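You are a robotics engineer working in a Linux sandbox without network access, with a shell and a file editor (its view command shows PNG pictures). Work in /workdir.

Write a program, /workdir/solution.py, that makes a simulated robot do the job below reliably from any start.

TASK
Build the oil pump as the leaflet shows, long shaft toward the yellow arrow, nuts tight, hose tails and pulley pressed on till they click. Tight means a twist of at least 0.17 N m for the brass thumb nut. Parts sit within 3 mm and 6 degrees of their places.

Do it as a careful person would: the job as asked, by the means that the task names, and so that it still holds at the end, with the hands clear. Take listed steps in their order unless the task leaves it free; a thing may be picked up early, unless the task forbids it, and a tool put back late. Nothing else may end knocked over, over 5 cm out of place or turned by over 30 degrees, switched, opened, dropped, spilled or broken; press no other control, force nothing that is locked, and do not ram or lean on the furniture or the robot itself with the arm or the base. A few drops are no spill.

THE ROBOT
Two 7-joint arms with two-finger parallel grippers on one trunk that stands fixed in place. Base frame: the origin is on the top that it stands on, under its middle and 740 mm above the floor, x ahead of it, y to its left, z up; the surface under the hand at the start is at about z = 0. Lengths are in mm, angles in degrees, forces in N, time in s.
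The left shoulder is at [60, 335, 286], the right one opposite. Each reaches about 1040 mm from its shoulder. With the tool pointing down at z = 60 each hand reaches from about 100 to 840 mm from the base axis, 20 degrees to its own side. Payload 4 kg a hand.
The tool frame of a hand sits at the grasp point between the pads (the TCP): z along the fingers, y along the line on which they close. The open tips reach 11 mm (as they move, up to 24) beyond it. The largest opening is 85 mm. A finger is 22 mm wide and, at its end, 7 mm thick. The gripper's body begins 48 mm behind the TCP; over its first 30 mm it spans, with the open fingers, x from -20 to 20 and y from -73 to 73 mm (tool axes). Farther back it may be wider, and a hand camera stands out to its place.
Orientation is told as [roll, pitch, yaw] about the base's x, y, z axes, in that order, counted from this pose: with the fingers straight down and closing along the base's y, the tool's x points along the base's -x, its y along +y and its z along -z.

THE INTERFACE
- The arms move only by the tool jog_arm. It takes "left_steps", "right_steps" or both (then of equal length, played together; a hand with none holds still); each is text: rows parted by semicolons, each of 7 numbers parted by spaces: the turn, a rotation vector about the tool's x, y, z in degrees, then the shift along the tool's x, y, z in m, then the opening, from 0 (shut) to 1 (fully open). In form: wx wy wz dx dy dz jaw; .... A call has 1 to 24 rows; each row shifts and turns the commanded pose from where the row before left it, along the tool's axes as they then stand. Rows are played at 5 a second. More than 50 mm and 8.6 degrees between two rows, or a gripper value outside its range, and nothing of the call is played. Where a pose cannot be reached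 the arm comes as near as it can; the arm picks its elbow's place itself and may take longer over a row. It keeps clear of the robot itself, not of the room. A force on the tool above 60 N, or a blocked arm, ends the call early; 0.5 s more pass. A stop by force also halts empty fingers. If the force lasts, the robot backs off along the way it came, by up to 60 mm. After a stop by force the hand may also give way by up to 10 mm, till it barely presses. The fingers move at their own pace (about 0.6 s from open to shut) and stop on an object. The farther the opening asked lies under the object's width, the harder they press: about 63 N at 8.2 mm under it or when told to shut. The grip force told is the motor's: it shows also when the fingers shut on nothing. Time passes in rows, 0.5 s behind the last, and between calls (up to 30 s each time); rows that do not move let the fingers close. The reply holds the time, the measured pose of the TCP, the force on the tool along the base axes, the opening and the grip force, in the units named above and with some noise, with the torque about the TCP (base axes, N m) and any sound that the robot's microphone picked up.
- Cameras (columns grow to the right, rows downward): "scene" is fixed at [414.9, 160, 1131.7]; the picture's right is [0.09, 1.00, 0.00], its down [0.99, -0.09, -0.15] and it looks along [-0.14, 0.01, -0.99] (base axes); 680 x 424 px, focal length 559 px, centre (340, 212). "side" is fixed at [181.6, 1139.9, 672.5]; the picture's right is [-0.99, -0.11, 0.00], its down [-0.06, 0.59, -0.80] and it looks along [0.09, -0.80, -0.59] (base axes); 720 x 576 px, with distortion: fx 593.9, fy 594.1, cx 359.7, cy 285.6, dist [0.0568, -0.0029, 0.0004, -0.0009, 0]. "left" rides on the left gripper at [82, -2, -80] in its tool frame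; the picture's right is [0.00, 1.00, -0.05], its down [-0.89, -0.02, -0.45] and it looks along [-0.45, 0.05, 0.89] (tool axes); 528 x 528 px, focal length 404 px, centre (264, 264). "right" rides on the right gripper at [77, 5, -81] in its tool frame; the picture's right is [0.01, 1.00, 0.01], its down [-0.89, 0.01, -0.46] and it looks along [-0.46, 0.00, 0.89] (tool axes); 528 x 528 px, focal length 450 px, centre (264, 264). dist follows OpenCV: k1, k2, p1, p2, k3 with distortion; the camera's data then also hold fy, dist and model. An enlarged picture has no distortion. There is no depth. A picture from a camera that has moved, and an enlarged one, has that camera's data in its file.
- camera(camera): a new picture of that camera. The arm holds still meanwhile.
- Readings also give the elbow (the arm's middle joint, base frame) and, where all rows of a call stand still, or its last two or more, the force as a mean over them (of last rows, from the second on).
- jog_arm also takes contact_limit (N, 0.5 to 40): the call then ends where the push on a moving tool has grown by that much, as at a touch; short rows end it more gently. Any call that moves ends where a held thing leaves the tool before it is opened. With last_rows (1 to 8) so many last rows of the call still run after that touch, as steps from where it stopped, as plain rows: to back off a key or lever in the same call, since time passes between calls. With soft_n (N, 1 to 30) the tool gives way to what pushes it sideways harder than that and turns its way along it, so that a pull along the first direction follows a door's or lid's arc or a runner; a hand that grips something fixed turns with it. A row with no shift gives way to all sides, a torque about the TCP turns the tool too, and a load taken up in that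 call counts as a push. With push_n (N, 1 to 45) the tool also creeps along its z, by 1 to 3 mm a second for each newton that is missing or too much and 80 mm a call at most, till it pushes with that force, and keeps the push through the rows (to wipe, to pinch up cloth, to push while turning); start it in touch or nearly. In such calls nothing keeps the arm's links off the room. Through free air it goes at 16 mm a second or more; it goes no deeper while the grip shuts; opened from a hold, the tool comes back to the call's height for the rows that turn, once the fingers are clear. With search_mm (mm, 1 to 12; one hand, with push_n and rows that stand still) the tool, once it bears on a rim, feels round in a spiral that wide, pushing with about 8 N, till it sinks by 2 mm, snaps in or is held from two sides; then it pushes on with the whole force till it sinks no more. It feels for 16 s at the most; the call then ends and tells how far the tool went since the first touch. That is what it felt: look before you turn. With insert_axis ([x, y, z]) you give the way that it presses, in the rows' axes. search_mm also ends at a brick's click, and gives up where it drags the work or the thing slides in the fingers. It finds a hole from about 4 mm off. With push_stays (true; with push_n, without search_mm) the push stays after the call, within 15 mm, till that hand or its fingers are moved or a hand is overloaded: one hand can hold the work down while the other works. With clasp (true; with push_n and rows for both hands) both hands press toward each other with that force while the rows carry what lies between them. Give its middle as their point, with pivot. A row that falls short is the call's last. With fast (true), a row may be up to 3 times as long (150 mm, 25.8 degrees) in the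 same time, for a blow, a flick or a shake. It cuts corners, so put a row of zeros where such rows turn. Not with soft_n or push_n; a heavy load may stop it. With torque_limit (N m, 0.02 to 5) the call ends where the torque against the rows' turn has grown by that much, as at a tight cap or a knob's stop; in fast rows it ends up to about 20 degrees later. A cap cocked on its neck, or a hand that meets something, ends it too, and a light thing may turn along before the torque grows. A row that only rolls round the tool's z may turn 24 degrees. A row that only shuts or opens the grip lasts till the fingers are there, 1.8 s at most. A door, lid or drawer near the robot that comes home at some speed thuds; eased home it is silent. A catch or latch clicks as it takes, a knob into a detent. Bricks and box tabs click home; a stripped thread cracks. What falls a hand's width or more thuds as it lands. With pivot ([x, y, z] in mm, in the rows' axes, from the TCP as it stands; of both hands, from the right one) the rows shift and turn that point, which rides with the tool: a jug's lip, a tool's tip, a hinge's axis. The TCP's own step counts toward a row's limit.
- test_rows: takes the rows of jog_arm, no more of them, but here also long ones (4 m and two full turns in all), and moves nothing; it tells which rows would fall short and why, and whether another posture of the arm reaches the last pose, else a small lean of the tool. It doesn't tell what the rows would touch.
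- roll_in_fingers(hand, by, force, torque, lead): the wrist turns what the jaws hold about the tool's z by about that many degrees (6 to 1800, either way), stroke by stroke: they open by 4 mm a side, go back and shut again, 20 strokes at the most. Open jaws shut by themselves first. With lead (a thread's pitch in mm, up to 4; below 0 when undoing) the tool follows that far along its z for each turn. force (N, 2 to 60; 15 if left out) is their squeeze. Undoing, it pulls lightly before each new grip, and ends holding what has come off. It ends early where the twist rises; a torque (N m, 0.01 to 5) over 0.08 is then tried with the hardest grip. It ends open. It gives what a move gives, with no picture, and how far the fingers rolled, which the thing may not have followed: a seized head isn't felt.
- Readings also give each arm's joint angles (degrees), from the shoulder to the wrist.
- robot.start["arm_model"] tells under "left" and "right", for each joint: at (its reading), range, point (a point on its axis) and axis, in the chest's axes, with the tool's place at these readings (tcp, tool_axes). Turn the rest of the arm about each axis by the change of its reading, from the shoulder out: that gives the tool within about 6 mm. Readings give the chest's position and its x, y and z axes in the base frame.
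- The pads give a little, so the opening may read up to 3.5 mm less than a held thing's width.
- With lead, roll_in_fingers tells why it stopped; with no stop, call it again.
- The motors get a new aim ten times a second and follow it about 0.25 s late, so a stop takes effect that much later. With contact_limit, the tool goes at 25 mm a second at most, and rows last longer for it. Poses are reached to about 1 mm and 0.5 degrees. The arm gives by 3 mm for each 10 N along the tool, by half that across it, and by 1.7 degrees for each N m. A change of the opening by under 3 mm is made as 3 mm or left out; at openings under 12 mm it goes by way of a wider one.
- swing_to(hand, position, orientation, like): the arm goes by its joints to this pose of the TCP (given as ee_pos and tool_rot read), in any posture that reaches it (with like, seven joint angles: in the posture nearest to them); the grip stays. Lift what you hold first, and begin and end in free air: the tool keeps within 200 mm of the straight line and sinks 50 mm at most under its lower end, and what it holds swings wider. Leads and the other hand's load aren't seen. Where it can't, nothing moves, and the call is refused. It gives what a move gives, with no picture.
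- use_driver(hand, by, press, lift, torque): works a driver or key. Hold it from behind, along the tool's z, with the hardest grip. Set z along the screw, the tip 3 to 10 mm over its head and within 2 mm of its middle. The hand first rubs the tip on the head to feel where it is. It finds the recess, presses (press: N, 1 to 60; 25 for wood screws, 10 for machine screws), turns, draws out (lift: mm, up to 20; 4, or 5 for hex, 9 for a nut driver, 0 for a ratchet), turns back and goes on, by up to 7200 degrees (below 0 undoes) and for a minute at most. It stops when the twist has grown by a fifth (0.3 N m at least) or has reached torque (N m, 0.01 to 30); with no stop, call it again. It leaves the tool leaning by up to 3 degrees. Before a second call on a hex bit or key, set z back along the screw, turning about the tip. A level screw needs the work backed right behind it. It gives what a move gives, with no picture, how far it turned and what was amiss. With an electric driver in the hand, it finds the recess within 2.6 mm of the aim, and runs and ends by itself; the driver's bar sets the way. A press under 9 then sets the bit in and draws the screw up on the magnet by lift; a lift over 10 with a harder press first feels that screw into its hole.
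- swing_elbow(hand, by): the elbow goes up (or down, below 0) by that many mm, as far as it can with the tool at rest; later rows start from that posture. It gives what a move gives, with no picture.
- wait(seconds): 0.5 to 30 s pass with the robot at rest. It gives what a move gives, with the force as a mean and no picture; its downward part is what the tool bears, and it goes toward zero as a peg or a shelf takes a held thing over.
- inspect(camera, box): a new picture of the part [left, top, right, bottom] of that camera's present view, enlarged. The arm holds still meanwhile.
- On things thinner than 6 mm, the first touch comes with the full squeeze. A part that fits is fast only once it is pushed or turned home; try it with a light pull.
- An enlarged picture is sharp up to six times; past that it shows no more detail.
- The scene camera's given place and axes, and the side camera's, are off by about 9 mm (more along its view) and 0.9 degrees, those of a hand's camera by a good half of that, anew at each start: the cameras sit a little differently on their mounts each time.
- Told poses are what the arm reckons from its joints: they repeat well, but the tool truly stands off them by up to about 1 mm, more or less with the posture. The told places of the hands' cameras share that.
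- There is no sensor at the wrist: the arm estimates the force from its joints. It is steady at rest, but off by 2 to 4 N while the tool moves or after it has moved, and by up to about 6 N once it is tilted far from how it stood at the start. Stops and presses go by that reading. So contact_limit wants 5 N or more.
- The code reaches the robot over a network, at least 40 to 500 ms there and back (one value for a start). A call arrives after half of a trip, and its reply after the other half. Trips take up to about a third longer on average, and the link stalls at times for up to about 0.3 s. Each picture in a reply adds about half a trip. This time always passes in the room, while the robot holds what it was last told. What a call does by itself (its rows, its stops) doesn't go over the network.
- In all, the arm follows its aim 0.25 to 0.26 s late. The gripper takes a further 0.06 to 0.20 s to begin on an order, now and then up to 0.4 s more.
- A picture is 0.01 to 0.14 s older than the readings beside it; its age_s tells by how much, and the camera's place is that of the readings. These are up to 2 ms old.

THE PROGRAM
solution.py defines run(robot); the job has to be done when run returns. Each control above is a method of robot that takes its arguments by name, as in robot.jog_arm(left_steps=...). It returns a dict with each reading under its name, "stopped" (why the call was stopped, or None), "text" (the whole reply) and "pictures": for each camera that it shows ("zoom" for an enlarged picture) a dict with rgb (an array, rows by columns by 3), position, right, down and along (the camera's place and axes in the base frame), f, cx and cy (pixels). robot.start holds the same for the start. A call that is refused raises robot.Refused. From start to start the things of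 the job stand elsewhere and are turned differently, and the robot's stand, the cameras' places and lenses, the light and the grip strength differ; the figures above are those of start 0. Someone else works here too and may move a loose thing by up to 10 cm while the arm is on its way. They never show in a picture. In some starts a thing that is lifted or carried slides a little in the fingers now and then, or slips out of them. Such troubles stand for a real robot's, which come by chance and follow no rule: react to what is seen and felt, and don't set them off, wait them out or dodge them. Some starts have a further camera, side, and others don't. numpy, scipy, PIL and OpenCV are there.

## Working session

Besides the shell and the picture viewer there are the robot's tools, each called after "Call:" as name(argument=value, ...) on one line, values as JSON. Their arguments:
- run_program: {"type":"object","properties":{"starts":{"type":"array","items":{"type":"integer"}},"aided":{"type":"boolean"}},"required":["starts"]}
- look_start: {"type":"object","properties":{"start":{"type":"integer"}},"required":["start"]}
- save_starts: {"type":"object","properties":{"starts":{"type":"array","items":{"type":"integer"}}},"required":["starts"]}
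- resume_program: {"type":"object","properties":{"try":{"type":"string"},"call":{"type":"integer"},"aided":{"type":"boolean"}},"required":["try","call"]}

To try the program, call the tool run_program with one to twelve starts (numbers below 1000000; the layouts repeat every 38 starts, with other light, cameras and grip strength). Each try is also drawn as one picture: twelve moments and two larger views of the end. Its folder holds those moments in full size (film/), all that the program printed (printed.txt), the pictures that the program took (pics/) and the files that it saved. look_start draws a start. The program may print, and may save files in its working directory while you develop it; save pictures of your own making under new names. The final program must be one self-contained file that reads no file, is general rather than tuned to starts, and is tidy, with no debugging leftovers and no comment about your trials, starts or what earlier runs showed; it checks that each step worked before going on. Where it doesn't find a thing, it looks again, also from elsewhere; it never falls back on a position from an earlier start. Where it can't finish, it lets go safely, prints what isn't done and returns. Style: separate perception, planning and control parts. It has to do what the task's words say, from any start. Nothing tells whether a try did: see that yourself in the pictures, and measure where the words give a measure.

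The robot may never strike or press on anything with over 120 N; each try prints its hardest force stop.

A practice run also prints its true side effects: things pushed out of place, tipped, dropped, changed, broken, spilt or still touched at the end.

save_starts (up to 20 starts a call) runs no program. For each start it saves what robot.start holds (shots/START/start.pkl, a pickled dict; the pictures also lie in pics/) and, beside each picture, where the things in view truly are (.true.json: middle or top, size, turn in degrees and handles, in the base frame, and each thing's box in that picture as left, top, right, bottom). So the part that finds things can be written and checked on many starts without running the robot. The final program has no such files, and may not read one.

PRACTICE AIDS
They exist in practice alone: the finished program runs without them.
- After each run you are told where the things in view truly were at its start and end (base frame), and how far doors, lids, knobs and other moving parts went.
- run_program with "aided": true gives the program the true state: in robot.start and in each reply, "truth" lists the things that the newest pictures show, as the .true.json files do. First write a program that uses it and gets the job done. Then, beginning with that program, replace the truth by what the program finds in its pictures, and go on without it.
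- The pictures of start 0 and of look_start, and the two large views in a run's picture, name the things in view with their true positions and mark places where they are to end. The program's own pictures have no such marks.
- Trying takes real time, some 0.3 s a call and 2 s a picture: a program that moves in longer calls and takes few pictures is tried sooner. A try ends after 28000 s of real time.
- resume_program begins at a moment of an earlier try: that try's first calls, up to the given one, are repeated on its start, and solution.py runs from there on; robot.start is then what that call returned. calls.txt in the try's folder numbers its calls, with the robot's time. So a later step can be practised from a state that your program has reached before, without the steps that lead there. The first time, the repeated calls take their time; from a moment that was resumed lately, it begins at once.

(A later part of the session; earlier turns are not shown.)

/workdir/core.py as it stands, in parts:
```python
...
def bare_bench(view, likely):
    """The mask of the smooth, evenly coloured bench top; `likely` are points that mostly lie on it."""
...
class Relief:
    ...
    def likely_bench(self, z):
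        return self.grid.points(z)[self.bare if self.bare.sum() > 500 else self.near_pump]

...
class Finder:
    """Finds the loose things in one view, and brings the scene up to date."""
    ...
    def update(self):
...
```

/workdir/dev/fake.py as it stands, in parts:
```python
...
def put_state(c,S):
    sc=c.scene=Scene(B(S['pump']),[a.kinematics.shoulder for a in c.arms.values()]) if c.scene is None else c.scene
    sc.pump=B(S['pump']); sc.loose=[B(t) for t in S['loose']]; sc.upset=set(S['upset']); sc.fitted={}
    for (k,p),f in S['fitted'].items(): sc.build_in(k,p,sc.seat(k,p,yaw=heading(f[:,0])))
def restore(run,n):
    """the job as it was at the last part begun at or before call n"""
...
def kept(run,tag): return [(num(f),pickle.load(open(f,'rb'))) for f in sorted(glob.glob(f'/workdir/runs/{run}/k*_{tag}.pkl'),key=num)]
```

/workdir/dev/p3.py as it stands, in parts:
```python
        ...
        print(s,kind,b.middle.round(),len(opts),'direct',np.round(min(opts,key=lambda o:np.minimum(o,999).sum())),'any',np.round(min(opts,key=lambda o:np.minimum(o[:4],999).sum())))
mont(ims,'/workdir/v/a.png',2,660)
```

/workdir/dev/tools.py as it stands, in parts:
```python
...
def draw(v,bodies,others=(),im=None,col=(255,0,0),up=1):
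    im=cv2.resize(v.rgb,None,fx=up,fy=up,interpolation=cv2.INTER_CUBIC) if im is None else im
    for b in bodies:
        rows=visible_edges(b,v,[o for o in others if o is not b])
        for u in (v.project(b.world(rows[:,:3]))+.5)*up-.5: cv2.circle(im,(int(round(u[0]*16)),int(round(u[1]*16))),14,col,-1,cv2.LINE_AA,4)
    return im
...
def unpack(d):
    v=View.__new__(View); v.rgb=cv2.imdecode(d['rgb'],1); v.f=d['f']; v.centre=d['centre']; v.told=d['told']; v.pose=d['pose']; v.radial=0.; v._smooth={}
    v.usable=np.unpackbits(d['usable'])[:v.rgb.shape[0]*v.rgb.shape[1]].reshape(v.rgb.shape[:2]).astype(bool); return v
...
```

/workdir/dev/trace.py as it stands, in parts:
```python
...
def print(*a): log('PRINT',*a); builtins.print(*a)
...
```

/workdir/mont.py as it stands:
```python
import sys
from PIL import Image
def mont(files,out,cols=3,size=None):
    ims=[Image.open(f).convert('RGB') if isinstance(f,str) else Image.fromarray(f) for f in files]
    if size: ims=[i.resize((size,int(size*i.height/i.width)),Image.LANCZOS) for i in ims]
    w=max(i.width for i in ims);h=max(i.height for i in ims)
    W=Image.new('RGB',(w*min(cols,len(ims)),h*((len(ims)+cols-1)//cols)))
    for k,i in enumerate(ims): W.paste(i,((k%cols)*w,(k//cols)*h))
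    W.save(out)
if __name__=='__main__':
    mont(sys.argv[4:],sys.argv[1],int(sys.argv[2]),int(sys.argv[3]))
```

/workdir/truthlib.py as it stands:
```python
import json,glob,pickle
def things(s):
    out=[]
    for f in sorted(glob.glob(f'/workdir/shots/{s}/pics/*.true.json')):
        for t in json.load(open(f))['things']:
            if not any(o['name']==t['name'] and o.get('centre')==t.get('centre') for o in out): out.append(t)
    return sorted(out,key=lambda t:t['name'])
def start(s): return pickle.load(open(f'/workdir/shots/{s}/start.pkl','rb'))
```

```bash
cd /workdir && cat src/50_plan.py
```

```text
class Scene:
    """What is known of the bench: the pump as built so far, the loose parts and the rest."""

    def __init__(self, pump, shoulders):
        self.pump = pump
        self.mast = mast()
        self.fixed = self.mast + [column(shoulder) for shoulder in shoulders]
        self.relief = Relief(pump.middle)
        self.loose = []
        self.upset = set()    # kinds of which one may have fallen over
        self.doubts = []      # places where a part was expected and not got
        self.fitted = {}      # (kind, place): pose in the pump's nominal frame

    @property
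    def bench(self):
        return self.pump.world((0, 0, -BASE_HEIGHT))[2]

    def anchor(self, frame):
        """Puts the pump at this pose, and what lies on the bench at the height that goes with it."""
        for body in self.loose:
            body.pose = shifted(body.pose, Z * (frame[2, 3] - self.pump.pose[2, 3]))
        self.pump = self.pump.at(frame)

    def bodies(self, but=None):
        return [body for body in [self.pump] + self.fixed + self.loose if body is not but]

    def seat(self, kind, place, height=None, yaw=0.0):
        """A part at its place in the pump, seated or with its underside at another nominal height."""
        height = PARTS[kind].home if height is None else height
        rotation = self.pump.pose[:3, :3] @ turn(Z * yaw)
        return Body(kind, pose(self.pump.world((*place, height)), rotation), self.pump.scale)

    def built(self):
        return [self.seat(kind, place, yaw=heading(frame[:, 0])) for (kind, place), frame in self.fitted.items()]

    def lacks(self, kind):
        """How many things of a kind are still about on the bench."""
        return 1 if kind == "block" else sum((kind, place) not in self.fitted for place in PARTS[kind].places)

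    def doubted(self, body):
        return sum(np.linalg.norm(body.middle - place) < 15 for place in self.doubts)

    def knows_all(self, kind):
        return sum(body.kind == kind and self.doubted(body) < 2 for body in self.loose) >= self.lacks(kind)

    def ground_along(self, view, pixel):
        """Where a small thing seen at this pixel rests: on the pump, the block or the bench."""
        carriers = [self.pump] + [body for body in self.loose if body.kind == "block"]
        for height in (COVER_TOP + BASE_HEIGHT, CASE_TOP + BASE_HEIGHT, BASE_HEIGHT, BLOCK_HEIGHT, PLATE_HEIGHT):
            z = self.bench + height * self.pump.scale
            probes = view.at_height(pixel, z + 10) - np.outer((11, 8.5), Z)
            if any(under < 0 < over for under, over in (body.distance(probes) for body in carriers)):
                return view.at_height(pixel, z)
        return view.at_height(pixel, self.bench)

    def yaw_of(self, body):
        return heading(body.pose[:, 0]) - heading(self.pump.pose[:, 0])

    def build_in(self, kind, place, body):
        self.fitted[kind, place] = pose((*place, PARTS[kind].home), turn(Z * self.yaw_of(body)))
        shape = base_shape()
        for (name, _), frame in self.fitted.items():
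            shape.include(SHAPES[name], frame)
        self.pump = Body("base", self.pump.pose, self.pump.scale, shape=shape)

    def clearance(self, tool, opening, but=None, enough=12.0):
        """The room round the hand at this pose, up to `enough`."""
        hand = gripper(tool, opening)
        points = hand.world(hand.shape.surface)
        spare = np.where(hand.shape.surface[:, 2] < -40, 0, enough + 2)
        room = min(enough, (points[:, 2] - self.bench + spare).min())
        for body in self.bodies(but):
            if room > 0 and hand.distance(body.middle[None])[0] < body.reach + room:
                room = min(room, hand.clearance(body))
        return room

    def room(self, points):
        """Each point's distance from the leaflet, the mast, the walls and the like."""
        return np.min([self.relief.room(points - Z * self.bench)] + [body.distance(points) for body in self.mast], 0)

    def crowding(self, kinematics, joints):
        """By how many mm an arm in this posture lacks room."""
        centres, radii = kinematics.spheres(joints)
        lack = radii + 15 - self.room(centres)
        return max(0.0, lack[UPPER_ARM:].max(), lack[COLUMN:UPPER_ARM].max() / 4)


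def arm_gap(spheres, other_spheres):
    (centres, radii), (other_centres, other_radii) = spheres, other_spheres
    return (np.linalg.norm(centres[:, None] - other_centres, axis=-1) - radii[:, None] - other_radii).min()


@dataclass
class Route:
    goal: np.ndarray
    height: float
    tuck: float
    spheres: tuple            # what the arm sweeps on the way
    cost: float


def plan_route(scene, arm, goal, lowest):
    """The lowest route to a goal that passes over the parts and keeps clear of what is tall."""
    load = arm.load.body.skin[::5] if arm.load else np.zeros((1, 3))
    carried = np.vstack([gripper(pose(), arm.jaw).skin, load])
    path = transit(arm.kinematics, arm.joints, arm.pose, goal, lowest)
    hang = max(-(carried @ tool[2, :3]).min() for tool in path)
    lowest = max(lowest, max(body.skin[:, 2].max() for body in [scene.pump] + scene.loose) + 15 + hang)
    chosen = None
    for rise, tuck in itertools.product(range(0, 301, 75), (0.0, 0.5, 0.9)):
        cost = rise / 15 + 8 * tuck
        if chosen is None or cost < chosen.cost and (rise == 0 or lowest + rise < 480):
            path = transit(arm.kinematics, arm.joints, arm.pose, goal, lowest + rise, tuck)
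            postures = [arm.kinematics.posture(tool) for tool in path]
            for tool, joints in zip(path, postures):
                lacks = (scene.crowding(arm.kinematics, joints), 170 - arm.kinematics.trespass(tool),
                         25 - scene.room(apply(tool, load)).min())
                cost += (np.maximum(lacks, 0) ** 2).sum() / 60
            if chosen is None or cost < chosen.cost:
                chosen = Route(goal, lowest + rise, tuck, swept_spheres(arm.kinematics, postures), cost)
    return chosen


def swept_spheres(kinematics, postures):
    spheres = [kinematics.spheres(joints) for joints in postures]
    return (np.vstack([centres[COLUMN:] for centres, _ in spheres]),
            np.concatenate([radii[COLUMN:] for _, radii in spheres]))


def plan_parking(scene, arm, busy):
    """A route for an idle arm to a place that is clear of the room, of the pump and of the spheres `busy`."""
    kinematics, options = arm.kinematics, []
    for azimuth, radius, spin in itertools.product(range(-135, 136, 15), (290, 380), (-80, 0, 80)):
        place = kinematics.shoulder * (1, 1, 0) + level(azimuth) * radius + Z * 370
        tool = pose(place, turn(Z * (azimuth + 180 + spin)) @ TOOL_DOWN)
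        joints = kinematics.posture(tool)
        room = arm_gap(swept_spheres(kinematics, [joints]), busy)
        away = np.linalg.norm((place - scene.pump.middle)[:2])
        options.append((3 * scene.crowding(kinematics, joints) + 6 * max(0.0, 60 - room) - 0.15 * min(room, 250)
                        - 0.05 * min(away, 400) - 0.03 * min(kinematics.trespass(tool), 800)
                        + abs(joints - arm.joints).max() / 15, tool))
    return plan_route(scene, arm, min(options, key=rating)[1], scene.bench + 225)


def plan_vantage(scene, arm, target, distance, points, weights):
    """(merit, tool pose) of the arm's best place for seeing weighted points round a target."""
    leans = [turn(level(angle) * tilt) for tilt in (20, 38) for angle in range(0, 360, 45)]
    chosen = (-np.inf, None)
    for lean, yaw in itertools.product([np.eye(3)] + leans, range(0, 360, 30)):
        rotation = lean @ turn(Z * yaw) @ TOOL_DOWN
        lens = arm.lens.seen_from(pose(target - distance * rotation[:, 2], rotation @ turn(X * -6)))
        tool = lens.pose @ inverse(arm.mount)
        joints = arm.kinematics.posture(tool)
        if arm.kinematics.margin(joints) < 3 or tool[2, 3] < scene.bench + 150:
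            continue
        steep = unit(lens.eye - points)[:, 2] ** 2
        merit = (100 * (weights * steep) @ lens.shows(lens.project(points), 35) / weights.sum()
                 - arm.reluctance(tool) - angle_between(tool[:3, 2], -Z) / 20 - trespass_cost(arm.kinematics, tool))
        if merit > chosen[0]:
            crowding = scene.crowding(arm.kinematics, joints)
            merit -= 2 * crowding if crowding < 25 else np.inf
        if merit > chosen[0] and scene.clearance(tool, WIDEST, enough=40.0) > 39:
            chosen = (merit, tool)
    return chosen


def calibration_poses(scene, kinematics, apart):
    """Tool poses that show the pump's base from three sides, so many degrees apart."""
    centre = scene.pump.pose[:3, 3]
    azimuth, poses = heading(centre - kinematics.shoulder), []
    for spin, distance in ((-apart, 140), (0, 190), (apart, 140)):
        rotations = [turn(level(azimuth + 90) * lean) @ turn(Z * (azimuth + 180 + spin)) @ TOOL_DOWN
                     for lean in range(-40, 41, 5)]
        poses.append(min((pose(centre - distance * rotation[:, 2], rotation) for rotation in rotations),
                         key=lambda tool: reach_cost(kinematics, tool)
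                         + scene.crowding(kinematics, kinematics.posture(tool))))
    return poses


def plan_touch(scene, arm, points, opening):
    """(cost, tool pose) of the arm's best way to lay its fingertips on one of these points of the pump."""
    tip, options = fingertip(opening), []
    for point, spin, lean in itertools.product(points, range(0, 360, 30), range(-40, 41, 10)):
        rotation = turn(Z * (heading(point - arm.kinematics.shoulder) + spin)) @ TOOL_DOWN @ turn(Y * lean)
        corner = (-np.sign(rotation[2, 0].round(3)) * (PAD_HALF - PAD_CORNER), 0, tip - PAD_CORNER)
        tool = pose(point + PAD_CORNER * Z - rotation @ corner, rotation)
        options.append((reach_cost(arm.kinematics, tool) + arm.reluctance(tool) + abs(lean) / 2, tool))
    chosen = (np.inf, None)
    for cost, tool in sorted(options, key=rating):
        if cost + room_cost(9) >= chosen[0]:
            break
        cost += room_cost(scene.clearance(shifted(tool, 8 * Z), opening) - 3) + crowding_cost(scene, arm, tool)
        chosen = min(chosen, (cost, tool), key=rating)
    return chosen


def plan_stroke(scene, arm, tool):
    """How far back and how far forward the hand is free to roll about its own axis from this pose."""
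    kinematics, ends = arm.kinematics, []
    crowded = max(10.0, scene.crowding(kinematics, arm.joints) + 5)
    for way in (-10, 10):
        joints, angle = arm.joints, 0
        while abs(angle) < 300:
            rolled = tool @ pose(rotation=turn(Z * (angle + way)))
            joints, hand = kinematics.follow(joints, [rolled])[0], gripper(rolled, 33)
            if (kinematics.margin(joints) < min(-5.0, kinematics.margin(arm.joints) - 2) or abs(joints[2]) > 40
                    or scene.crowding(kinematics, joints) > crowded or min(map(hand.clearance, scene.fixed)) < 12):
                break
            angle += way
        ends.append(angle)
    return ends


def pad_reach(direction, tip):
    """How far a pad reaches from the TCP along a direction in the tool's frame."""
    return (PAD_HALF - PAD_CORNER) * abs(direction[0]) + (tip - PAD_CORNER) * direction[2] + PAD_CORNER


def pinch_pose(body, pinch, rotation, support, aside):
    """The tool pose with this rotation that gets most of the pads on the pinch, and how many mm that is.

    `aside` is the range of the pinch's distance from the pads' middle line.
    """
    tip, point = fingertip(pinch.width * body.scale), body.world(pinch.point)
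    x, depth = np.meshgrid(np.arange(aside[0], aside[1] + 0.1, 0.5), np.arange(2, 12, 0.25))
    spots = np.stack([x, 0 * x, tip - depth], -1)
    purchase = np.minimum(PAD_HALF - abs(x), depth) + 0.02 * (depth - abs(x))
    limits = [(-Z, point[2] - support - 1.2 - (pinch.width / 2 + 10) * abs(rotation[2, 1]))]
    beneath = 90 - angle_between(body.axis, rotation[:, 2])
    if beneath < 5 or pinch.shoulder:
        overhang = pinch.shoulder * np.tan(np.radians(np.clip(beneath, 0, 80)))
        limits.append((-body.axis, (pinch.point[2] - pinch.floor - overhang) * body.scale))
    for direction, room in limits:
        direction = direction @ rotation
        purchase[pad_reach(direction, tip) - spots @ direction > room] = 0
    spot = np.unravel_index(purchase.argmax(), purchase.shape)
    return pose(point - rotation @ spots[spot], rotation), purchase[spot]


def pinch_poses(body, aside, dearest):
    """(tool pose, width, cost) of the ways to take a loose part, up to a surcharge."""
    support = body.skin[:, 2].min()
    for pinch in PARTS[body.kind].pinches:
        cants = (0, -5, 5, -10, 10)
        if pinch.across:
            closings = [side * body.pose[:3, :3] @ pinch.across for side in (1, -1)]
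        elif abs(body.axis[2]) > 0.98:
            closings, cants = unit(np.cross(body.axis, level(np.arange(0, 360, 15)))), (0,)
        else:
            closings = [side * unit(np.cross(body.axis, Z)) for side in (1, -1)]
        for closing, cant in itertools.product(closings, cants):
            across = unit(np.cross(closing, -Z))
            upright = np.column_stack([across, closing, np.cross(across, closing)])
            lean = np.degrees(np.arctan2(-body.axis @ across, -body.axis @ upright[:, 2]))
            canted = turn(across if pinch.across else body.axis, cant) @ upright
            cost = pinch.surcharge + abs(cant) * (8 if pinch.across else 3)
            for tilt in np.arange(-60, 61, 15) + wrap(lean, 15):
                if abs(tilt) < pinch.most_tilt + 1 and cost <= dearest:
                    tool, purchase = pinch_pose(body, pinch, canted @ turn(Y * tilt), support, aside)
                    if purchase > 2.4:
                        yield tool, pinch.width * body.scale, cost + 3 * max(0.0, 6 - purchase)


def reach_cost(kinematics, tool):
    """How awkward a tool pose, and the way down to it, is for an arm."""
    margin = min(kinematics.margin(kinematics.posture(shifted(tool, offset)))
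                 for offset in (0 * Z, HOVER * Z, -HOVER * tool[:3, 2]))
    if margin < 0:
        return np.inf
    tilt = angle_between(tool[:3, 2], -Z)
    return (0.5 * max(0.0, 25 - margin) + tilt / 3 + tilt ** 2 / 150 + 6 * max(0.0, tilt - 61)
            + trespass_cost(kinematics, tool))


def trespass_cost(kinematics, tool):
    distance = kinematics.trespass(tool)
    return np.inf if distance < 150 else max(0.0, 300 - distance) / 10


def room_cost(room):
    return np.inf if room < 0.5 else 40 / room


def crowding_cost(scene, arm, tool):
    crowding = scene.crowding(arm.kinematics, arm.kinematics.posture(tool))
    return crowding / 3 + crowding ** 2 / 100


def hovering(tool):
    return tool @ pose(-HOVER * Z)


@dataclass
class Grasp:
    cost: float
    arm: object = None
    body: Body = None
    tool: np.ndarray = None   # the tool's pose when it grips
    width: float = 0.0
    opening: float = WIDEST
    direct: bool = False      # whether it leads to the part's seat


def carried_over(tool, planned, seen):
    """A tool pose on a part, moved to where the part is now seen; only a flange's turn about its axis counts."""
    rotation = seen.pose[:3, :3] @ planned.pose[:3, :3].T
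    if PARTS[seen.kind].period < 180:
        rotation = turn_onto(planned.axis, seen.axis)
    return pose(seen.pose[:3, 3], rotation) @ shifted(tool, -planned.pose[:3, 3])


class GraspPlanner:
    """Chooses how to take one loose part, and where to put it: on its seat, or first elsewhere on the bench.

    A choice of goals is a function of the part and the tool's pose on it.  It gives pairs of
    the part at a goal and a function that tells the cost of what then remains to be done.
    """

    def __init__(self, scene, arms, moving, place):
        self.scene, self.arms, self.moving, self.place = scene, arms, moving, place
        self.part = PARTS[moving.kind]
        self.most_skew = 4 if self.part.fit == "thread" else 80      # of the fingers against the part's axis
        self._release_costs, self._onward_costs = {}, {}

    def seat_goals(self, body, tool):
        if angle_between(tool[:3, 2], -body.axis) > self.most_skew:
            return []
        if self.part.period >= 180:
            yaws = np.arange(0, 360, self.part.period)
        else:
            yaws = np.arange(0, 360, 15) - heading(body.pose[:3, :3].T @ tool[:3, 1])
        return [(self.scene.seat(body.kind, self.place, self.part.release, yaw), float) for yaw in yaws]

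    def bench_goals(self, body, tool):
        known = np.array(USUAL_TILTS[body.kind] + ODD_TILTS.get(body.kind, ()))
        now = known[abs(known - angle_between(self.moving.axis, Z)).argmin()]
        tilts = {*USUAL_TILTS[body.kind], now} | ({90} & set(known) if now == 180 else set())
        roll = 90 - heading(body.pose[:3, :3].T @ tool[:3, 1])
        goals = []
        for spot, tilt, yaw, side in itertools.product(self.spots, tilts, range(0, 360, 30), (0, 180)):
            goal = body.at(pose(spot, turn(Z * yaw) @ turn(Y * tilt) @ turn(Z * (roll + side))))
            goal = resting(goal.at(shifted(goal.pose, spot - goal.middle)), self.scene.bench)
            key = (*spot, tilt, yaw if tilt % 180 else (yaw + roll + side) // 45 if self.part.period >= 180 else 0)
            goals.append((goal, functools.partial(self.onward_cost, goal, key)))
        return goals

    def spots(self):
        """Free places on the bench: one handy for each arm, and two for both."""
        scene, relief, spots = self.scene, self.scene.relief, []
        room = ndimage.distance_transform_edt(relief.bare)[relief.bare] * relief.CELL
        points = relief.grid.points(scene.bench)[relief.bare]
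        for body in scene.bodies(self.moving):
            room = np.minimum(room, body.distance(points + 4 * Z))
        room -= self.moving.reach
        cost = np.where(room > 15, 2500 / np.clip(room, 15, 110), np.inf)
        for end in (self.moving.middle, scene.pump.middle):
            cost += np.linalg.norm(points - end, axis=1) / 60
        for arms in [[arm] for arm in self.arms] + [self.arms] * 2:
            stretch = [abs(np.linalg.norm((points - arm.kinematics.shoulder)[:, :2], axis=1) - 480) for arm in arms]
            choice = (cost + (np.max(stretch, axis=0) / 35) ** 2).argmin()
            if np.isfinite(cost[choice]):
                spots.append(points[choice])
                cost[np.linalg.norm(points - points[choice], axis=1) < 70] = np.inf
        return spots

    def onward_cost(self, goal, key):
        """The cost of seating the part from a place on the bench; high, and more for more tilt, if it cannot be."""
        if key not in self._onward_costs:
            self._onward_costs[key] = min(self.grasp(goal, self.seat_goals).cost, 300 + 3 * angle_between(goal.axis, Z))
        return self._onward_costs[key]

    def release_cost(self, arm, tool, width):
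        key = (arm.hand, *np.rint(tool[:3, 3] / 2), *np.rint(tool[:3, :3].ravel() * 20))
        if key not in self._release_costs:
            spin = arm.kinematics.posture(tool)[6] * arm.kinematics.signs[6]
            cost = reach_cost(arm.kinematics, tool) + arm.distrust(tool)
            cost += abs(spin + 60) / 12 if self.part.fit == "thread" else abs(spin) / 40
            if np.isfinite(cost):
                cost += room_cost(self.scene.clearance(shifted(tool, 4 * Z), width + 8, self.moving, 4.0))
                cost += crowding_cost(self.scene, arm, tool)
            self._release_costs[key] = cost
        return self._release_costs[key]

    def destination(self, arm, body, tool, width, goals):
        """(cost, goal) of the best goal for a part held in this way."""
        hold, chosen = inverse(body.pose) @ tool, (np.inf, None)
        for goal, onward in goals(body, tool):
            cost = self.release_cost(arm, goal.pose @ hold, width)
            if cost < chosen[0]:
                chosen = min(chosen, (cost + onward(), goal), key=rating)
        return chosen

    def approach(self, tool, width):
        """(cost, opening) of the best way for the fingers to get round the part."""
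        options = []
        for slack, dearer in ((7, 0), (4, 3), (2, 12)):
            opening = min(WIDEST, width + 2 * slack)
            swept = tool @ pose(Z * (fingertip(width) - fingertip(opening)))
            options.append((room_cost(self.scene.clearance(swept, opening, self.moving)) + dearer, opening))
            if options[0][0] < room_cost(6):
                break
        return min(options)

    def grasp(self, body, goals):
        """The best grasp that takes the part to one of the goals; its cost is infinite if there is none."""
        ways = [body]
        if self.part.reversible:
            ways = [way for way in (body, overturned(body, X)) if way.axis[2] > -0.3]
        chosen, at_present = Grasp(np.inf), body is self.moving
        least = room_cost(4) if goals == self.seat_goals else 85 if body.kind == "hose tail" else 20
        for aside, dearer in (((-9, 9), 0), ((-9, -6), 12), ((6, 9), 12)):
            if dearer and (chosen.cost < least + 50 or not at_present):
                break
            options = [Grasp(cost + dearer + reach_cost(arm.kinematics, tool) + arm.reluctance(tool), arm, way, tool, width)
                       for way in ways for tool, width, cost in pinch_poses(way, aside, 100 * at_present)
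                       for arm in self.arms]
            for grasp in sorted(options, key=lambda option: option.cost):
                if grasp.cost + room_cost(12) + least >= chosen.cost:
                    break
                if goals == self.seat_goals and angle_between(grasp.tool[:3, 2], -grasp.body.axis) > self.most_skew:
                    continue
                extra, grasp.opening = self.approach(grasp.tool, grasp.width)
                grasp.cost += extra + max(crowding_cost(self.scene, grasp.arm, tool)
                                          for tool in (grasp.tool, hovering(grasp.tool)))
                if grasp.cost + least < chosen.cost:
                    grasp.cost += self.destination(grasp.arm, grasp.body, grasp.tool, grasp.width, goals)[0]
                    chosen = min(chosen, grasp, key=lambda option: option.cost)
        chosen.direct = goals == self.seat_goals
        return chosen
```

```bash
cd /workdir && cat dev/log.py dev/trace.py dev/q2.py dev/fake.py lg.sh hl.sh build.py; ls; ls runs 2>/dev/null | tail
```

```text
import pickle,time,builtins,os,traceback
from PIL import Image
np.set_printoptions(suppress=True,precision=2,linewidth=200)
_calls=open('calls.pkl','wb'); _log=open('log.txt','w'); _t0=time.time(); _n=[0]
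def log(*a): builtins.print('%.0f #%d'%(time.time()-_t0,_n[0]),*[round(float(x),3) if isinstance(x,(float,np.floating)) else x for x in a],file=_log,flush=True)
def snap(tag,v,bodies=(),others=()):
    im=v.rgb.copy()
    for b,col in zip(bodies,itertools.cycle([(255,0,0),(0,90,255),(255,0,255),(0,255,255)])):
        rows=visible_edges(b,v,[o for o in list(others)+list(bodies) if o is not b])
        for u in v.project(b.world(rows[:,:3])): cv2.circle(im,(int(round(u[0]*16)),int(round(u[1]*16))),18,col,-1,cv2.LINE_AA,4)
    Image.fromarray(im).save('d%03d_%s.jpg'%(_n[0],tag.replace(' ','')),quality=88)
class Spy:
    def __init__(s,r): s.r=r; s.start=r.start; s.Refused=r.Refused; s.truth={}; s.last=None
    def __getattr__(s,name):
        f=getattr(s.r,name)
        def g(**k):
            _n[0]+=1
            try: r=f(**k)
            except Exception as e: log('REFUSED',name,str(e)[:300]); raise
            s.last=r; pickle.dump((_n[0],name,k,{a:b for a,b in r.items() if a not in('pictures','truth')}),_calls); _calls.flush()
            if name not in('camera','inspect','wait'):
                h=k.get('hand') or ('left' if 'left_steps' in k else 'right')
                rest=[l for l in r['text'].split('\n') if l and 'joints allow' not in l and not l.startswith(('left_','right_','t:','chest')) and l not in (r['stopped'] or '')]
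                if h+'_ee_pos' in r: log('  ',name[:4],h[0],k.get(h+'_steps','').count(';')+1,{a:b for a,b in k.items() if 'steps' not in a and a not in('hand','insert_axis')} or '','t',r['t'],r[h+'_ee_pos'],r[h+'_tool_rot'],'F',r[h+'_force'],'M',r[h+'_moment'],'o',r[h+'_opening'],r[h+'_finger_force'],'q3',r[h+'_joint angles'][2],(r['stopped'] or '').replace('the force on the tool changed by as much as was asked; the commanded pose now lies on the rows\' line, as far along as the tool got','TOUCH').replace('; the commanded pose is now the measured one',' =M'),' | '.join(rest)[:400])
                else: log(name,r['text'][:300])
            return r
        return g
def pack(v): return dict(rgb=cv2.imencode('.png',v.rgb)[1],f=v.f,centre=v.centre,told=v.told,pose=v.pose,usable=np.packbits(v.usable))
def pb(b): return (b.kind,b.pose,b.scale,b.score)
def keep(tag,v,**k): pickle.dump(dict(view=pack(v),**k),open('k%03d_%s.pkl'%(_n[0],tag.replace(' ','')),'wb'))
JOB=[None]
def hook(owner,name,before=None,after=None):
    g=owner if isinstance(owner,dict) else None; f=g[name] if g else getattr(owner,name)
    def w(*a,**k):
        t=time.time()
        try: before and before(*a,**k)
        except Exception: log('HOOK',traceback.format_exc())
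        r=f(*a,**k)
        try: after and after(r,*a,**k)
        except Exception: log('HOOK',traceback.format_exc())
        return r
    if g: g[name]=w
    else: setattr(owner,name,w)
G=globals()
def rel(a,b): d=inverse(a)@b; return d[:3,3],turn_vector(d[:3,:3])
def st(): s=JOB[0].scene; return dict(pump=pb(s.pump),loose=[pb(b) for b in s.loose],fitted=dict(s.fitted),upset=set(s.upset))
def _rec(r,b,v,o): log('recognise',b.kind,'->',r.kind,r.middle-b.middle,'ang',gap(r.pose,b.pose)[1],'tilt',angle_between(r.axis,Z),'score',r.score); snap(b.kind+'_loose',v,[r],o); keep('loose',v,b=pb(b),r=pb(r),**st())
hook(G,'recognise',after=_rec)
def _held(r,b,v,o,tool,slid):
    log('held',slid,(r.middle-b.middle)@tool[:3,:3],turn_vector(r.pose[:3,:3]@b.pose[:3,:3].T)@tool[:3,:3],'score',r.score); snap(b.kind+'_held',v,[r],o); keep('held',v,b=pb(b),r=pb(r),tool=tool,**st())
hook(G,'measure_held',after=_held)
def _pump(r,p,v,o): log('pump',p.local(r.pose[:3,3]),'score',r.score); snap('pump',v,[r],o)
hook(G,'measure_pump',after=_pump)
def _seat(r,b,v,o): log('seated',b.kind,*rel(b.pose,r.pose),'score',r.score); snap(b.kind+'_seat',v,[r],o); keep('seat',v,b=pb(b),r=pb(r),**st())
hook(G,'measure_seated',after=_seat)
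hook(Finder,'update',before=lambda f:keep('watch',f.view,height=f.scene.relief.height.astype(np.int16),**st()),after=lambda r,f:(log('found',[(b.kind[:2],*b.middle[:2].round().astype(int).tolist()) for b in f.scene.loose]),snap('watch',f.view,f.scene.loose)))
hook(Workcell,'calibrate',after=lambda r,c,a,s:log('calibrated',a.hand,c.scene.pump.pose[:3,3],heading(c.scene.pump.pose[:,0]),c.scene.pump.scale,c.scene.pump.score))
def _fit(j,kind,place):
    log('=====',kind,place)
    arms={h:{k:v for k,v in vars(a).items() if k not in('robot','kinematics','lens','load')} for h,a in j.arms.items()}
    pickle.dump(dict(arms=arms,last=j.last_used.hand,height=j.scene.relief.height.astype(np.int16),bench=j.scene.relief.bench,n=_n[0],**st()),open('s%03d_%s.pkl'%(_n[0],kind.replace(' ','')),'wb'))
hook(Assembly,'fit',before=_fit)
hook(Handling,'choose',after=lambda r,j,k,p:log('chosen',r[1].arm.hand,'cost',r[1].cost,'direct',r[1].direct,'open',r[1].opening,'width',r[1].width,'tilt',angle_between(r[1].tool[:3,2],-Z),r[0].middle))
hook(Assembly,'lower_in',after=lambda r,j,a,*_:log('lowered',r,j.scene.pump.local(a.held().pose[:3,3])))
hook(Assembly,'press_on',after=lambda r,*_:log('felt rise',r))
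hook(Handling,'put_down',before=lambda *_:log('put down'))
def print(*a): log('PRINT',*a); builtins.print(*a)
def run(robot):
    try:
        pickle.dump(robot.start,open('start.pkl','wb'))
        robot=Spy(robot); job=JOB[0]=Assembly(robot)
        try: job.build(); print('The oil pump is built.')
        except (Setback,robot.Refused) as e: print('Stopped:',e,len(job.unfinished()))
        job.clear_hands()
    except Exception: log(traceback.format_exc()); builtins.print('CRASH')
from fake import *
np.set_printoptions(precision=1)
for run in sys.argv[1:]:
  c=restore(run,999)
  for n,d in kept(run,'loose'):
    if d['r'][3]>.7: continue
    put_state(c,d); b=B(d['b']); o=[x for x in c.scene.bodies() if x.kind!=b.kind or np.linalg.norm(x.middle-b.middle)>3]
    r=recognise(b,unpack(d['view']),o); print(run,n,b.kind,'%.2f -> %.2f'%(d['r'][3],r.score),r.middle-b.middle,round(gap(r.pose,b.pose)[1]))
  last=None
  for n,d in kept(run,'held'):
    if last is None or n-last>9 or d['b'][0]!=lk: last=n; lk=d['b'][0]; continue
    last=None
    put_state(c,d); b=B(d['b']); t=d['tool']; r=measure_held(b,unpack(d['view']),[c.scene.pump],t,True)
    print(n,b.kind[:4],'%.2f>%.2f'%(d['r'][3],r.score),(r.middle-b.middle)@t[:3,:3],end='; ')
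  print()
# kinematic stand-in: exercises planning code offline
import sys; sys.path.insert(0,'/workdir'); sys.path.insert(0,'/workdir/dev')
from tools import *
from truthlib import *
class R0:
    Refused=KeyError
    def __init__(s,n): s.start=start(n)
if __name__=='__main__':
  for n in range(38):
    t=time.time(); c=Workcell(R0(n))
    try: c.find_pump()
    except AttributeError: print(n,'needs look'); continue
    o=[]
    for a in c.arms.values():
        tp=touch_pose(c.scene,a.kinematics,8.)
        ps=calibration_poses(c.scene,a.kinematics)
        o.append((None if tp is None else round(angle_between(tp[:3,2],-Z)),[(round(float(reach_cost(a.kinematics,p)),0),round(c.scene.crowding(a.kinematics,a.kinematics.posture(p)))) for p in ps]))
    print(n,c.scene.pump.pose[:2,3],o,round(time.time()-t,1))
def staged(s):
    c=Assembly(R0(s)); scene,V,T,D=load(s); c.scene=scene; scene.loose=T
    for v in V:
        bare=bare_bench(v,scene.relief.likely_bench(scene.bench)); scene.relief.carve(v,bare|v.cover([scene.pump]+T,12)&v.usable,scene.bench,2)
    for a in c.arms.values(): a.pump_pose=scene.pump.pose
    c.search=lambda *a:None; c.V=V
    return c
def B(t): return Body(t[0],t[1],t[2],t[3])
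def put_state(c,S):
    sc=c.scene=Scene(B(S['pump']),[a.kinematics.shoulder for a in c.arms.values()]) if c.scene is None else c.scene
    sc.pump=B(S['pump']); sc.loose=[B(t) for t in S['loose']]; sc.upset=set(S['upset']); sc.fitted={}
    for (k,p),f in S['fitted'].items(): sc.build_in(k,p,sc.seat(k,p,yaw=heading(f[:,0])))
def restore(run,n):
    """the job as it was at the last part begun at or before call n"""
    d=f'/workdir/runs/{run}/'; r=R0.__new__(R0); r.start=pickle.load(open(d+'start.pkl','rb')); c=Assembly(r)
    f=[f for f in sorted(glob.glob(d+'s[0-9]*.pkl'),key=num) if num(f)<=n][-1]; S=pickle.load(open(f,'rb'))
    if 'centre' in S: c.scene=Scene(Body('base',S['centre'],.96),[a.kinematics.shoulder for a in c.arms.values()])
    else:
        for a in c.arms.values(): a.move=lambda *x:None; a.look=lambda a=a:a.lens
        c.find_pump(r.start['pictures'])
    put_state(c,S); c.scene.relief.height=S['height'].astype(float); c.scene.relief.bench=S['bench']
    for h,v in S['arms'].items(): vars(c.arms[h]).update(v); c.arms[h].aim=c.arms[h].pose
    c.last_used=c.arms[S['last']]; c.search=lambda *a:None
    return c
def num(f): return int(f.split('/')[-1][1:].split('_')[0])
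def kept(run,tag): return [(num(f),pickle.load(open(f,'rb'))) for f in sorted(glob.glob(f'/workdir/runs/{run}/k*_{tag}.pkl'),key=num)]
#!/bin/bash
# lg.sh run_dir from to  -> log lines by call number
awk -v a=$2 -v b=$3 '{n=substr($2,2)+0; if ($2 ~ /^#/ && n>=a && n<=b) {$1=""; print}}' runs/$1/log.txt | grep -v HOOK | sed -e 's/, /,/g' -e "s/'//g" -e 's/ q3 [-0-9.]*//' -e 's/contact_limit/cl/' | cut -c1-${4:-330}
#!/bin/bash
# high-level log lines
grep '^[0-9]* #' runs/$1/log.txt | grep -v '^[0-9]* #[0-9]*    ' | grep -v -e HOOK -e ' found ' | cut -d' ' -f2- | tr -s ' ' | sed -e 's/\[ /[/g' -e 's/ \]/]/g' -e 's/score/s/' | cut -c1-${2:-150}
import glob,sys
src=''.join(open(f).read() for f in sorted(glob.glob('/workdir/src/*.py')))
src=src.rstrip()+'\n'
open('/workdir/core.py','w').write(src)
if len(sys.argv)>1:
    extra=''.join('\n\n'+open(f).read() for f in sys.argv[1:] if f!='final')
    open('/workdir/solution.py','w').write(src+extra)
build.py
core.py
dev
ed.py
hl.sh
lg.sh
mont.py
pics
runs
shots
solution.py
src
start0
truthlib.py
v
012_start10
013_start10
014_start0
014_start1
014_start10
014_start4
015_start1
015_start7
016_start0
016_start13
```

```bash
cd /workdir && cat src/22_bench.py && cat dev/tools.py | head -70 && ./hl.sh 014_start1 130 | tail -60
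```

```text
def disc(radius):
    return cv2.getStructuringElement(cv2.MORPH_ELLIPSE, (2 * max(1, round(radius)) + 1,) * 2)


def morph(mask, operation, radius):
    return cv2.morphologyEx(mask.astype(np.uint8), operation, disc(radius)).astype(bool)


def tint(logs):
    """Red and blue against green, from the logarithms of a colour."""
    return logs[..., ::2] - logs[..., 1:2]


def bare_bench(view, likely):
    """The mask of the smooth, evenly coloured bench top; `likely` are points that mostly lie on it."""
    logs = np.log(cv2.GaussianBlur(view.rgb.astype(np.float32), (0, 0), 1.3) + 10)
    slope = np.sqrt(sum(cv2.Sobel(logs, cv2.CV_32F, *order, scale=1 / 8) ** 2 for order in ((1, 0), (0, 1))).sum(-1))
    pixels = view.project(likely)
    u, v = np.rint(pixels[view.shows(pixels)]).astype(int).T
    if len(u) < 60:
        return np.zeros_like(view.usable)
    usual = np.median(logs[v, u], axis=0)
    off_colour = np.linalg.norm(tint(logs) - np.median(tint(logs[v, u]), axis=0), axis=-1)
    even = (slope < np.clip(3.5 * np.percentile(slope[v, u], 40), 0.025, 0.045)) & (off_colour < 0.24)
    labels, count = ndimage.label(morph(even & view.usable, cv2.MORPH_OPEN, 2))
    numbers = np.arange(count + 1)
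    area = np.bincount(labels.ravel()) / view.pixels_per_mm(likely[view.shows(pixels)].mean(0)) ** 2
    brightness = ndimage.mean(logs[..., 1], labels, numbers) - usual[1]
    alike = ((ndimage.mean(off_colour, labels, numbers) < 0.1) & (area > 2500)
             & (abs(brightness) < np.where(area > 4e4, 0.7, 0.35)))
    keep = alike | (np.bincount(labels[v, u], minlength=count + 1) > 0.25 * len(u))
    keep[0] = False
    return keep[labels]


class Relief:
    """How high whatever stands on the bench can be at most: every line of sight to bare bench is free."""
    CELL = 10.0
    TOP = 500.0           # this high means a wall, or unknown
    TALLEST = 300.0       # of things that stand on the bench

    def __init__(self, centre):
        self.grid = Grid(self.CELL)
        self.height = np.full(self.grid.shape, self.TOP)
        self.near_pump = abs(np.linalg.norm(self.grid.xy - centre[:2], axis=-1) - 180) < 60
        self.bench = self.near_pump
        self._room = None

    @property
    def bare(self):
        return self.height == 0

    def likely_bench(self, z):
        return self.grid.points(z)[self.bare if self.bare.sum() > 500 else self.near_pump]

    def carve(self, view, free, z, doubt):
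        """Lowers the relief to the lines of sight through the free pixels, less a rim of `doubt` mm."""
        density = view.f / np.linalg.norm(view.at_height(view.centre, z) - view.eye)
        free = morph(morph(free, cv2.MORPH_CLOSE, 15 * density), cv2.MORPH_ERODE, doubt * density)
        for height in np.arange(0, min(self.TOP, view.eye[2] - z - 20), self.CELL):
            cells = np.nonzero(self.height > height)
            pixels = view.project(np.column_stack([self.grid.xy[cells], np.full(len(cells[0]), z + height)]))
            seen = view.shows(pixels)
            u, v = np.rint(pixels[seen]).astype(int).T
            seen[seen] = free[v, u]
            self.height[cells[0][seen], cells[1][seen]] = height
        if self.bare.any():
            hull = cv2.convexHull(np.argwhere(self.bare)[:, ::-1].astype(np.int32))
            self.bench = cv2.fillConvexPoly(np.zeros(self.grid.shape, np.uint8), hull, 1).astype(bool)
            self.height[self.bench] = np.minimum(self.height[self.bench], self.TALLEST)
        self._room = None

    def lower(self, centres, radii, heights):
        for centre, radius, height in zip(centres, radii, heights):
            under = np.linalg.norm(self.grid.xy - centre[:2], axis=-1) < radius
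            self.height[under] = np.minimum(self.height[under], max(height, 0))
        self._room = None

    def room(self, points):
        """The distance from each point to the relief; negative inside it."""
        if self._room is None:
            solid = self.height[..., None] > np.arange(0, self.TOP, self.CELL) + self.CELL / 2
            outside, inside = (ndimage.distance_transform_edt(mask) for mask in (~solid, solid))
            self._room = (outside - np.minimum(inside, 6)) * self.CELL
        layers = np.clip(np.rint(points[..., 2] / self.CELL), 0, self._room.shape[2] - 1).astype(int)
        return self._room[(*self.grid.index(points), layers)]


import pickle,glob,sys,time
sys.path.insert(0,'/workdir')
from mont import mont
from core import *
import copy
np.set_printoptions(suppress=True,linewidth=200)
def moved(v,p):
    w=copy.copy(v); w.pose=p; return w
def draw(v,bodies,others=(),im=None,col=(255,0,0),up=1):
    im=cv2.resize(v.rgb,None,fx=up,fy=up,interpolation=cv2.INTER_CUBIC) if im is None else im
    for b in bodies:
        rows=visible_edges(b,v,[o for o in others if o is not b])
        for u in (v.project(b.world(rows[:,:3]))+.5)*up-.5: cv2.circle(im,(int(round(u[0]*16)),int(round(u[1]*16))),14,col,-1,cv2.LINE_AA,4)
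    return im
def all_rows(shape,eye):
    h=shape.hides; shape.hides=lambda p,e,g=0:np.zeros(len(p),bool)
    r=shape.outline(eye); shape.hides=h
    return r
def fit_dims(build,dims,pairs,pose_spread,reaches,sig=1.5,shared=None,quiet=False):
    """dims: dict; pairs: [(body,view)], each with own camera nudge (about the body)"""
    names=list(dims); d=np.array([dims[n] for n in names],float); d0=d.copy(); pairs=list(pairs); nd=len(d)
    acc=np.zeros((len(pairs),6)); ps=np.array(pose_spread,float)
    for reach in reaches:
        sh=build(**dict(zip(names,d))); shs=[build(**dict(zip(names,d+1e-4*e))) for e in np.eye(nd)]
        Js=[];O=[];M=[]
        for i,(b,v) in enumerate(pairs):
            b=Body(b.kind,b.pose,b.scale,0,sh); pairs[i]=(b,v)
            eye=b.local(v.eye); rows=all_rows(sh,eye); ok=~sh.hides(rows[:,:3],eye)&v.shows(v.project(b.world(rows[:,:3])),3)
            px,n=edge_pixels(b,v,rows[ok]); span=max(2,reach*v.pixels_per_mm(b.middle))
            o,s=edges_across(v,px,n,span); J=np.zeros((len(px),nd+6*len(pairs)))
            for k in range(nd):
                r2=all_rows(shs[k],eye)
                if len(r2)==len(rows): J[:,k]=((v.project(b.world(r2[ok,:3]))-px)*n).sum(1)/1e-4*sig
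            for k in range(6): J[:,nd+6*i+k]=((v.project(b.at(b.pose@nudge(np.eye(6)[k]*1e-3)).world(rows[ok,:3]))-px)*n).sum(1)/1e-3*ps[k]
            Js.append(J/span);O.append(o/span);M.append(clarity(s)*np.sqrt(s/(s[:,:1]+1e-6)))
        J=np.vstack(Js);O=np.vstack(O);M=np.vstack(M);ch=np.zeros(J.shape[1])
        for w in (.7,.55,.45,.35,.3,.25):
            W=M/(1+((O-(J@ch)[:,None])/w)**2)**2;p=W.argmax(1)[:,None];W=np.take_along_axis(W,p,1)[:,0]/(2*w)**2;T=np.take_along_axis(O,p,1)[:,0]
            ch=np.linalg.solve(J.T*W@J+np.eye(len(ch)),J.T@(W*T)-np.r_[(d-d0)/sig,(acc/ps).ravel()])
        d=d+ch[:nd]*sig; c=ch[nd:].reshape(-1,6)*ps; acc+=c
        sh=build(**dict(zip(names,d)))
        pairs=[(Body(b.kind,b.pose@nudge(x),b.scale,0,sh),v) for (b,v),x in zip(pairs,c)]
    if not quiet: print({n:round(float(x),2) for n,x in zip(names,d)},np.round([edge_support(b,v)[0] for b,v in pairs],2))
    return dict(zip(names,d)),pairs
from truthlib import *
def unpack(d):
    v=View.__new__(View); v.rgb=cv2.imdecode(d['rgb'],1); v.f=d['f']; v.centre=d['centre']; v.told=d['told']; v.pose=d['pose']; v.radial=0.; v._smooth={}
    v.usable=np.unpackbits(d['usable'])[:v.rgb.shape[0]*v.rgb.shape[1]].reshape(v.rgb.shape[:2]).astype(bool); return v
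def truth_bodies(T,scene):
    out=[]
    for t in T:
        kind=[k for k,p in PARTS.items() if p.name==t['name']]+(['block'] if t['name']=='parts block' else [])
        if not kind: continue
        k=kind[0]; R=turn(Z*(t['yaw']+(180 if k=='cover' else 0)))@turn(Y*t['tilt'])
        b=Body(k,pose(t['centre'],R)@pose(-SHAPES[k].middle*scene.pump.scale),scene.pump.scale)
        low=b.skin[:,2].min()-scene.bench
        out.append(resting(b,scene.bench+(0 if low<3 else 5 if k=='dowel' else 6*b.scale)))
    return out
SH=[np.array([60,335,286.]),np.array([60,-335,286.])]
def load(s,run='011'):
    D=pickle.load(open(f'/workdir/runs/{run}_start{s}/data.pkl','rb'))
    scene=Scene(Body('base',*D['pump']),SH); scene.relief.height=D['height']
    return scene,[unpack(d) for d in D['views']],truth_bodies(things(s%38),scene),D
S11=[2,3,5,10,11,13,18,19,24,25,34,36]
#123 held True [0.02 -0.57 -0.33] [0.18 0.19 0.07] s 0.86
#125 pump [0.53 0.24 -0.07] s 0.827
#130 lowered True [56.95 -1.38 -21.26]
#133 pump [0.01 -0.13 -0.07] s 0.792
#142 felt rise 4.916
#142 PRINT Trying again: the dowel pin did not go home.
#142 chosen right cost 14.497 direct True open 23.358 width 9.358 tilt 0.0 [324.38 147.43 38.01]
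#144 recognise dowel -> dowel [0.27 1.73 1.3] ang 4.164 tilt 4.164 s 0.883
#148 held False [0.85 0.52 0.36] [0.26 1.34 -0.14] s 0.763
#152 held True [7.4 0.08 4.5] [0.14 7.64 -0.49] s 0.562
#154 pump [0.12 0.09 -0.03] s 0.767
#157 lowered True [58.94 -4.06 -28.45]
#160 pump [0.07 0.17 -0.03] s 0.625
#162 pump [0.23 0.14 -0.1] s 0.82
#166 felt rise -3.526
#166 PRINT Trying again: the dowel pin did not go home.
#173 chosen left cost 22.299 direct True open 23.358 width 9.358 tilt 0.0 [349.51 -214.92 20.31]
#177 recognise dowel -> dowel [-0.58 1.9 0.01] ang 0.012 tilt 0.0 s 0.761
#181 held False [-0.31 -0.87 -0.21] [-0.24 -0.73 -0.05] s 0.808
#181 held False [-0.21 0.04 -0.05] [-0.19 -0.87 -0.06] s 0.808
#184 held True [1.22 0.77 -0.79] [-0.32 0.73 -0.16] s 0.797
#186 pump [0.12 -0.41 0.05] s 0.753
#192 lowered True [43.34 -15.46 -14.36]
#195 pump [0.16 0.06 -0.05] s 0.728
#199 pump [-0.42 0.08 -0.06] s 0.78
#203 felt rise -3.098
#203 PRINT Trying again: the dowel pin did not go home.
#203 chosen right cost 618.842 direct False open 23.358 width 9.358 tilt 0.034 [320.94 134.08 31.34]
#210 recognise dowel -> dowel [-1.38 0.13 0.] ang 0.334 tilt 89.912 s 0.22
#210 PRINT Trying again: the dowel pin was not where it had been.
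#217 chosen right cost 619.032 direct False open 23.358 width 9.358 tilt 0.0 [337.77 138.32 31.54]
#219 recognise dowel -> dowel [0.29 1.75 0.] ang 0.261 tilt 89.77 s 0.808
#223 held False [0.16 0.06 -0.12] [-0. 0.43 -0.48] s 0.852
#224 put down
#226 held True [0.09 0.1 1.05] [-0. -1.66 0.3] s 0.652
#230 chosen right cost 592.068 direct False open 23.358 width 9.358 tilt 0.0 [550. -320. 0.65]
#232 recognise dowel -> dowel [4.68 -1.46 0.] ang 0.225 tilt 89.866 s 0.46
#236 held False [0.59 0.5 0.65] [-0.01 -0.19 -0.41] s 0.355
#237 put down
#239 held True [-9.16 -0.51 7.06] [0.04 1.74 -0.58] s 0.687
#243 chosen right cost 592.103 direct False open 23.358 width 9.358 tilt 0.0 [550. -320. 0.65]
#245 recognise dowel -> dowel [6.88 -2.04 -0.] ang 1.093 tilt 89.948 s 0.378
#245 PRINT Trying again: the dowel pin was not where it had been.
#252 chosen left cost 660.055 direct False open 23.358 width 9.358 tilt 0.07 [535.55 17.39 0.65]
#257 recognise dowel -> dowel [3.68 9.17 -0.] ang 0.265 tilt 90.182 s 0.459
#262 PRINT Trying again: the dowel pin was not gripped.
#269 chosen right cost 622.726 direct False open 23.358 width 9.358 tilt 0.295 [327.65 118.77 31.34]
#273 recognise dowel -> dowel [-1.16 -0.11 0.] ang 0.533 tilt 89.804 s 0.84
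#277 held False [0.11 -0.7 -0.22] [0.01 0.53 -0.3] s 0.921
#278 put down
#280 held True [-0.41 -0.31 -0.3] [0.01 -0.16 0.14] s 0.631
#284 chosen right cost 592.073 direct False open 23.358 width 9.358 tilt 0.0 [360. 260. 0.65]
#286 recognise dowel -> dowel [4.34 0.03 0.] ang 0.1 tilt 89.928 s 0.342
#286 PRINT Trying again: the dowel pin was not where it had been.
#293 chosen right cost 592.882 direct False open 23.358 width 9.358 tilt 0.023 [552.58 -321.64 0.65]
#295 recognise dowel -> dowel [-0.28 0.57 0.] ang 0.243 tilt 89.896 s 0.508
#299 held False [0.07 -0.32 0.62] [0.01 0.34 -0.01] s 0.803
#300 put down
#302 PRINT Trying again: the dowel pin slipped out of the fingers.
#302 PRINT Stopped: the dowel pin slipped out of the fingers 13
```

```bash
cd /workdir && export OMP_NUM_THREADS=1 && ls runs/014_start1 | grep -E 'k2[3-9].*' | tr '\n' ' ' && cat > dev/q3.py <<'E'
from fake import *
np.set_printoptions(precision=1)
run='014_start1'
c=restore(run,999); ims=[]
for n,d in kept(run,'watch'):
    if not 245<n<256: continue
    put_state(c,d); v=unpack(d['view']); sc=c.scene; sc.relief.height=d['height'].astype(float)
    bare=bare_bench(v,sc.relief.likely_bench(sc.bench)); f=Finder(v,bare,sc); f.update()
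    print(n,[(b.kind,b.middle,round(b.score,2)) for b in sc.loose if b.kind=='dowel'])
    im=draw(v,sc.loose); ims.append(im); im2=v.rgb.copy(); im2[bare]=(im2[bare]*.5+(0,100,0)).astype(np.uint8); im2[f.masks['bright']]=(255,0,0); ims.append(im2)
mont(ims,'/workdir/v/a.png',2,800)
E
cd dev && python3 q3.py
```

```text
k232_loose.pkl k236_held.pkl k239_held.pkl k245_loose.pkl k252_watch.pkl k257_loose.pkl k269_watch.pkl k273_loose.pkl k277_held.pkl k280_held.pkl k286_loose.pkl k293_watch.pkl k295_loose.pkl k299_held.pkl 252 [('dowel', array([535.5,  17.4,   0.7]), 0.32), ('dowel', array([ 552.6, -321.6,    0.7]), 0.36)]
```

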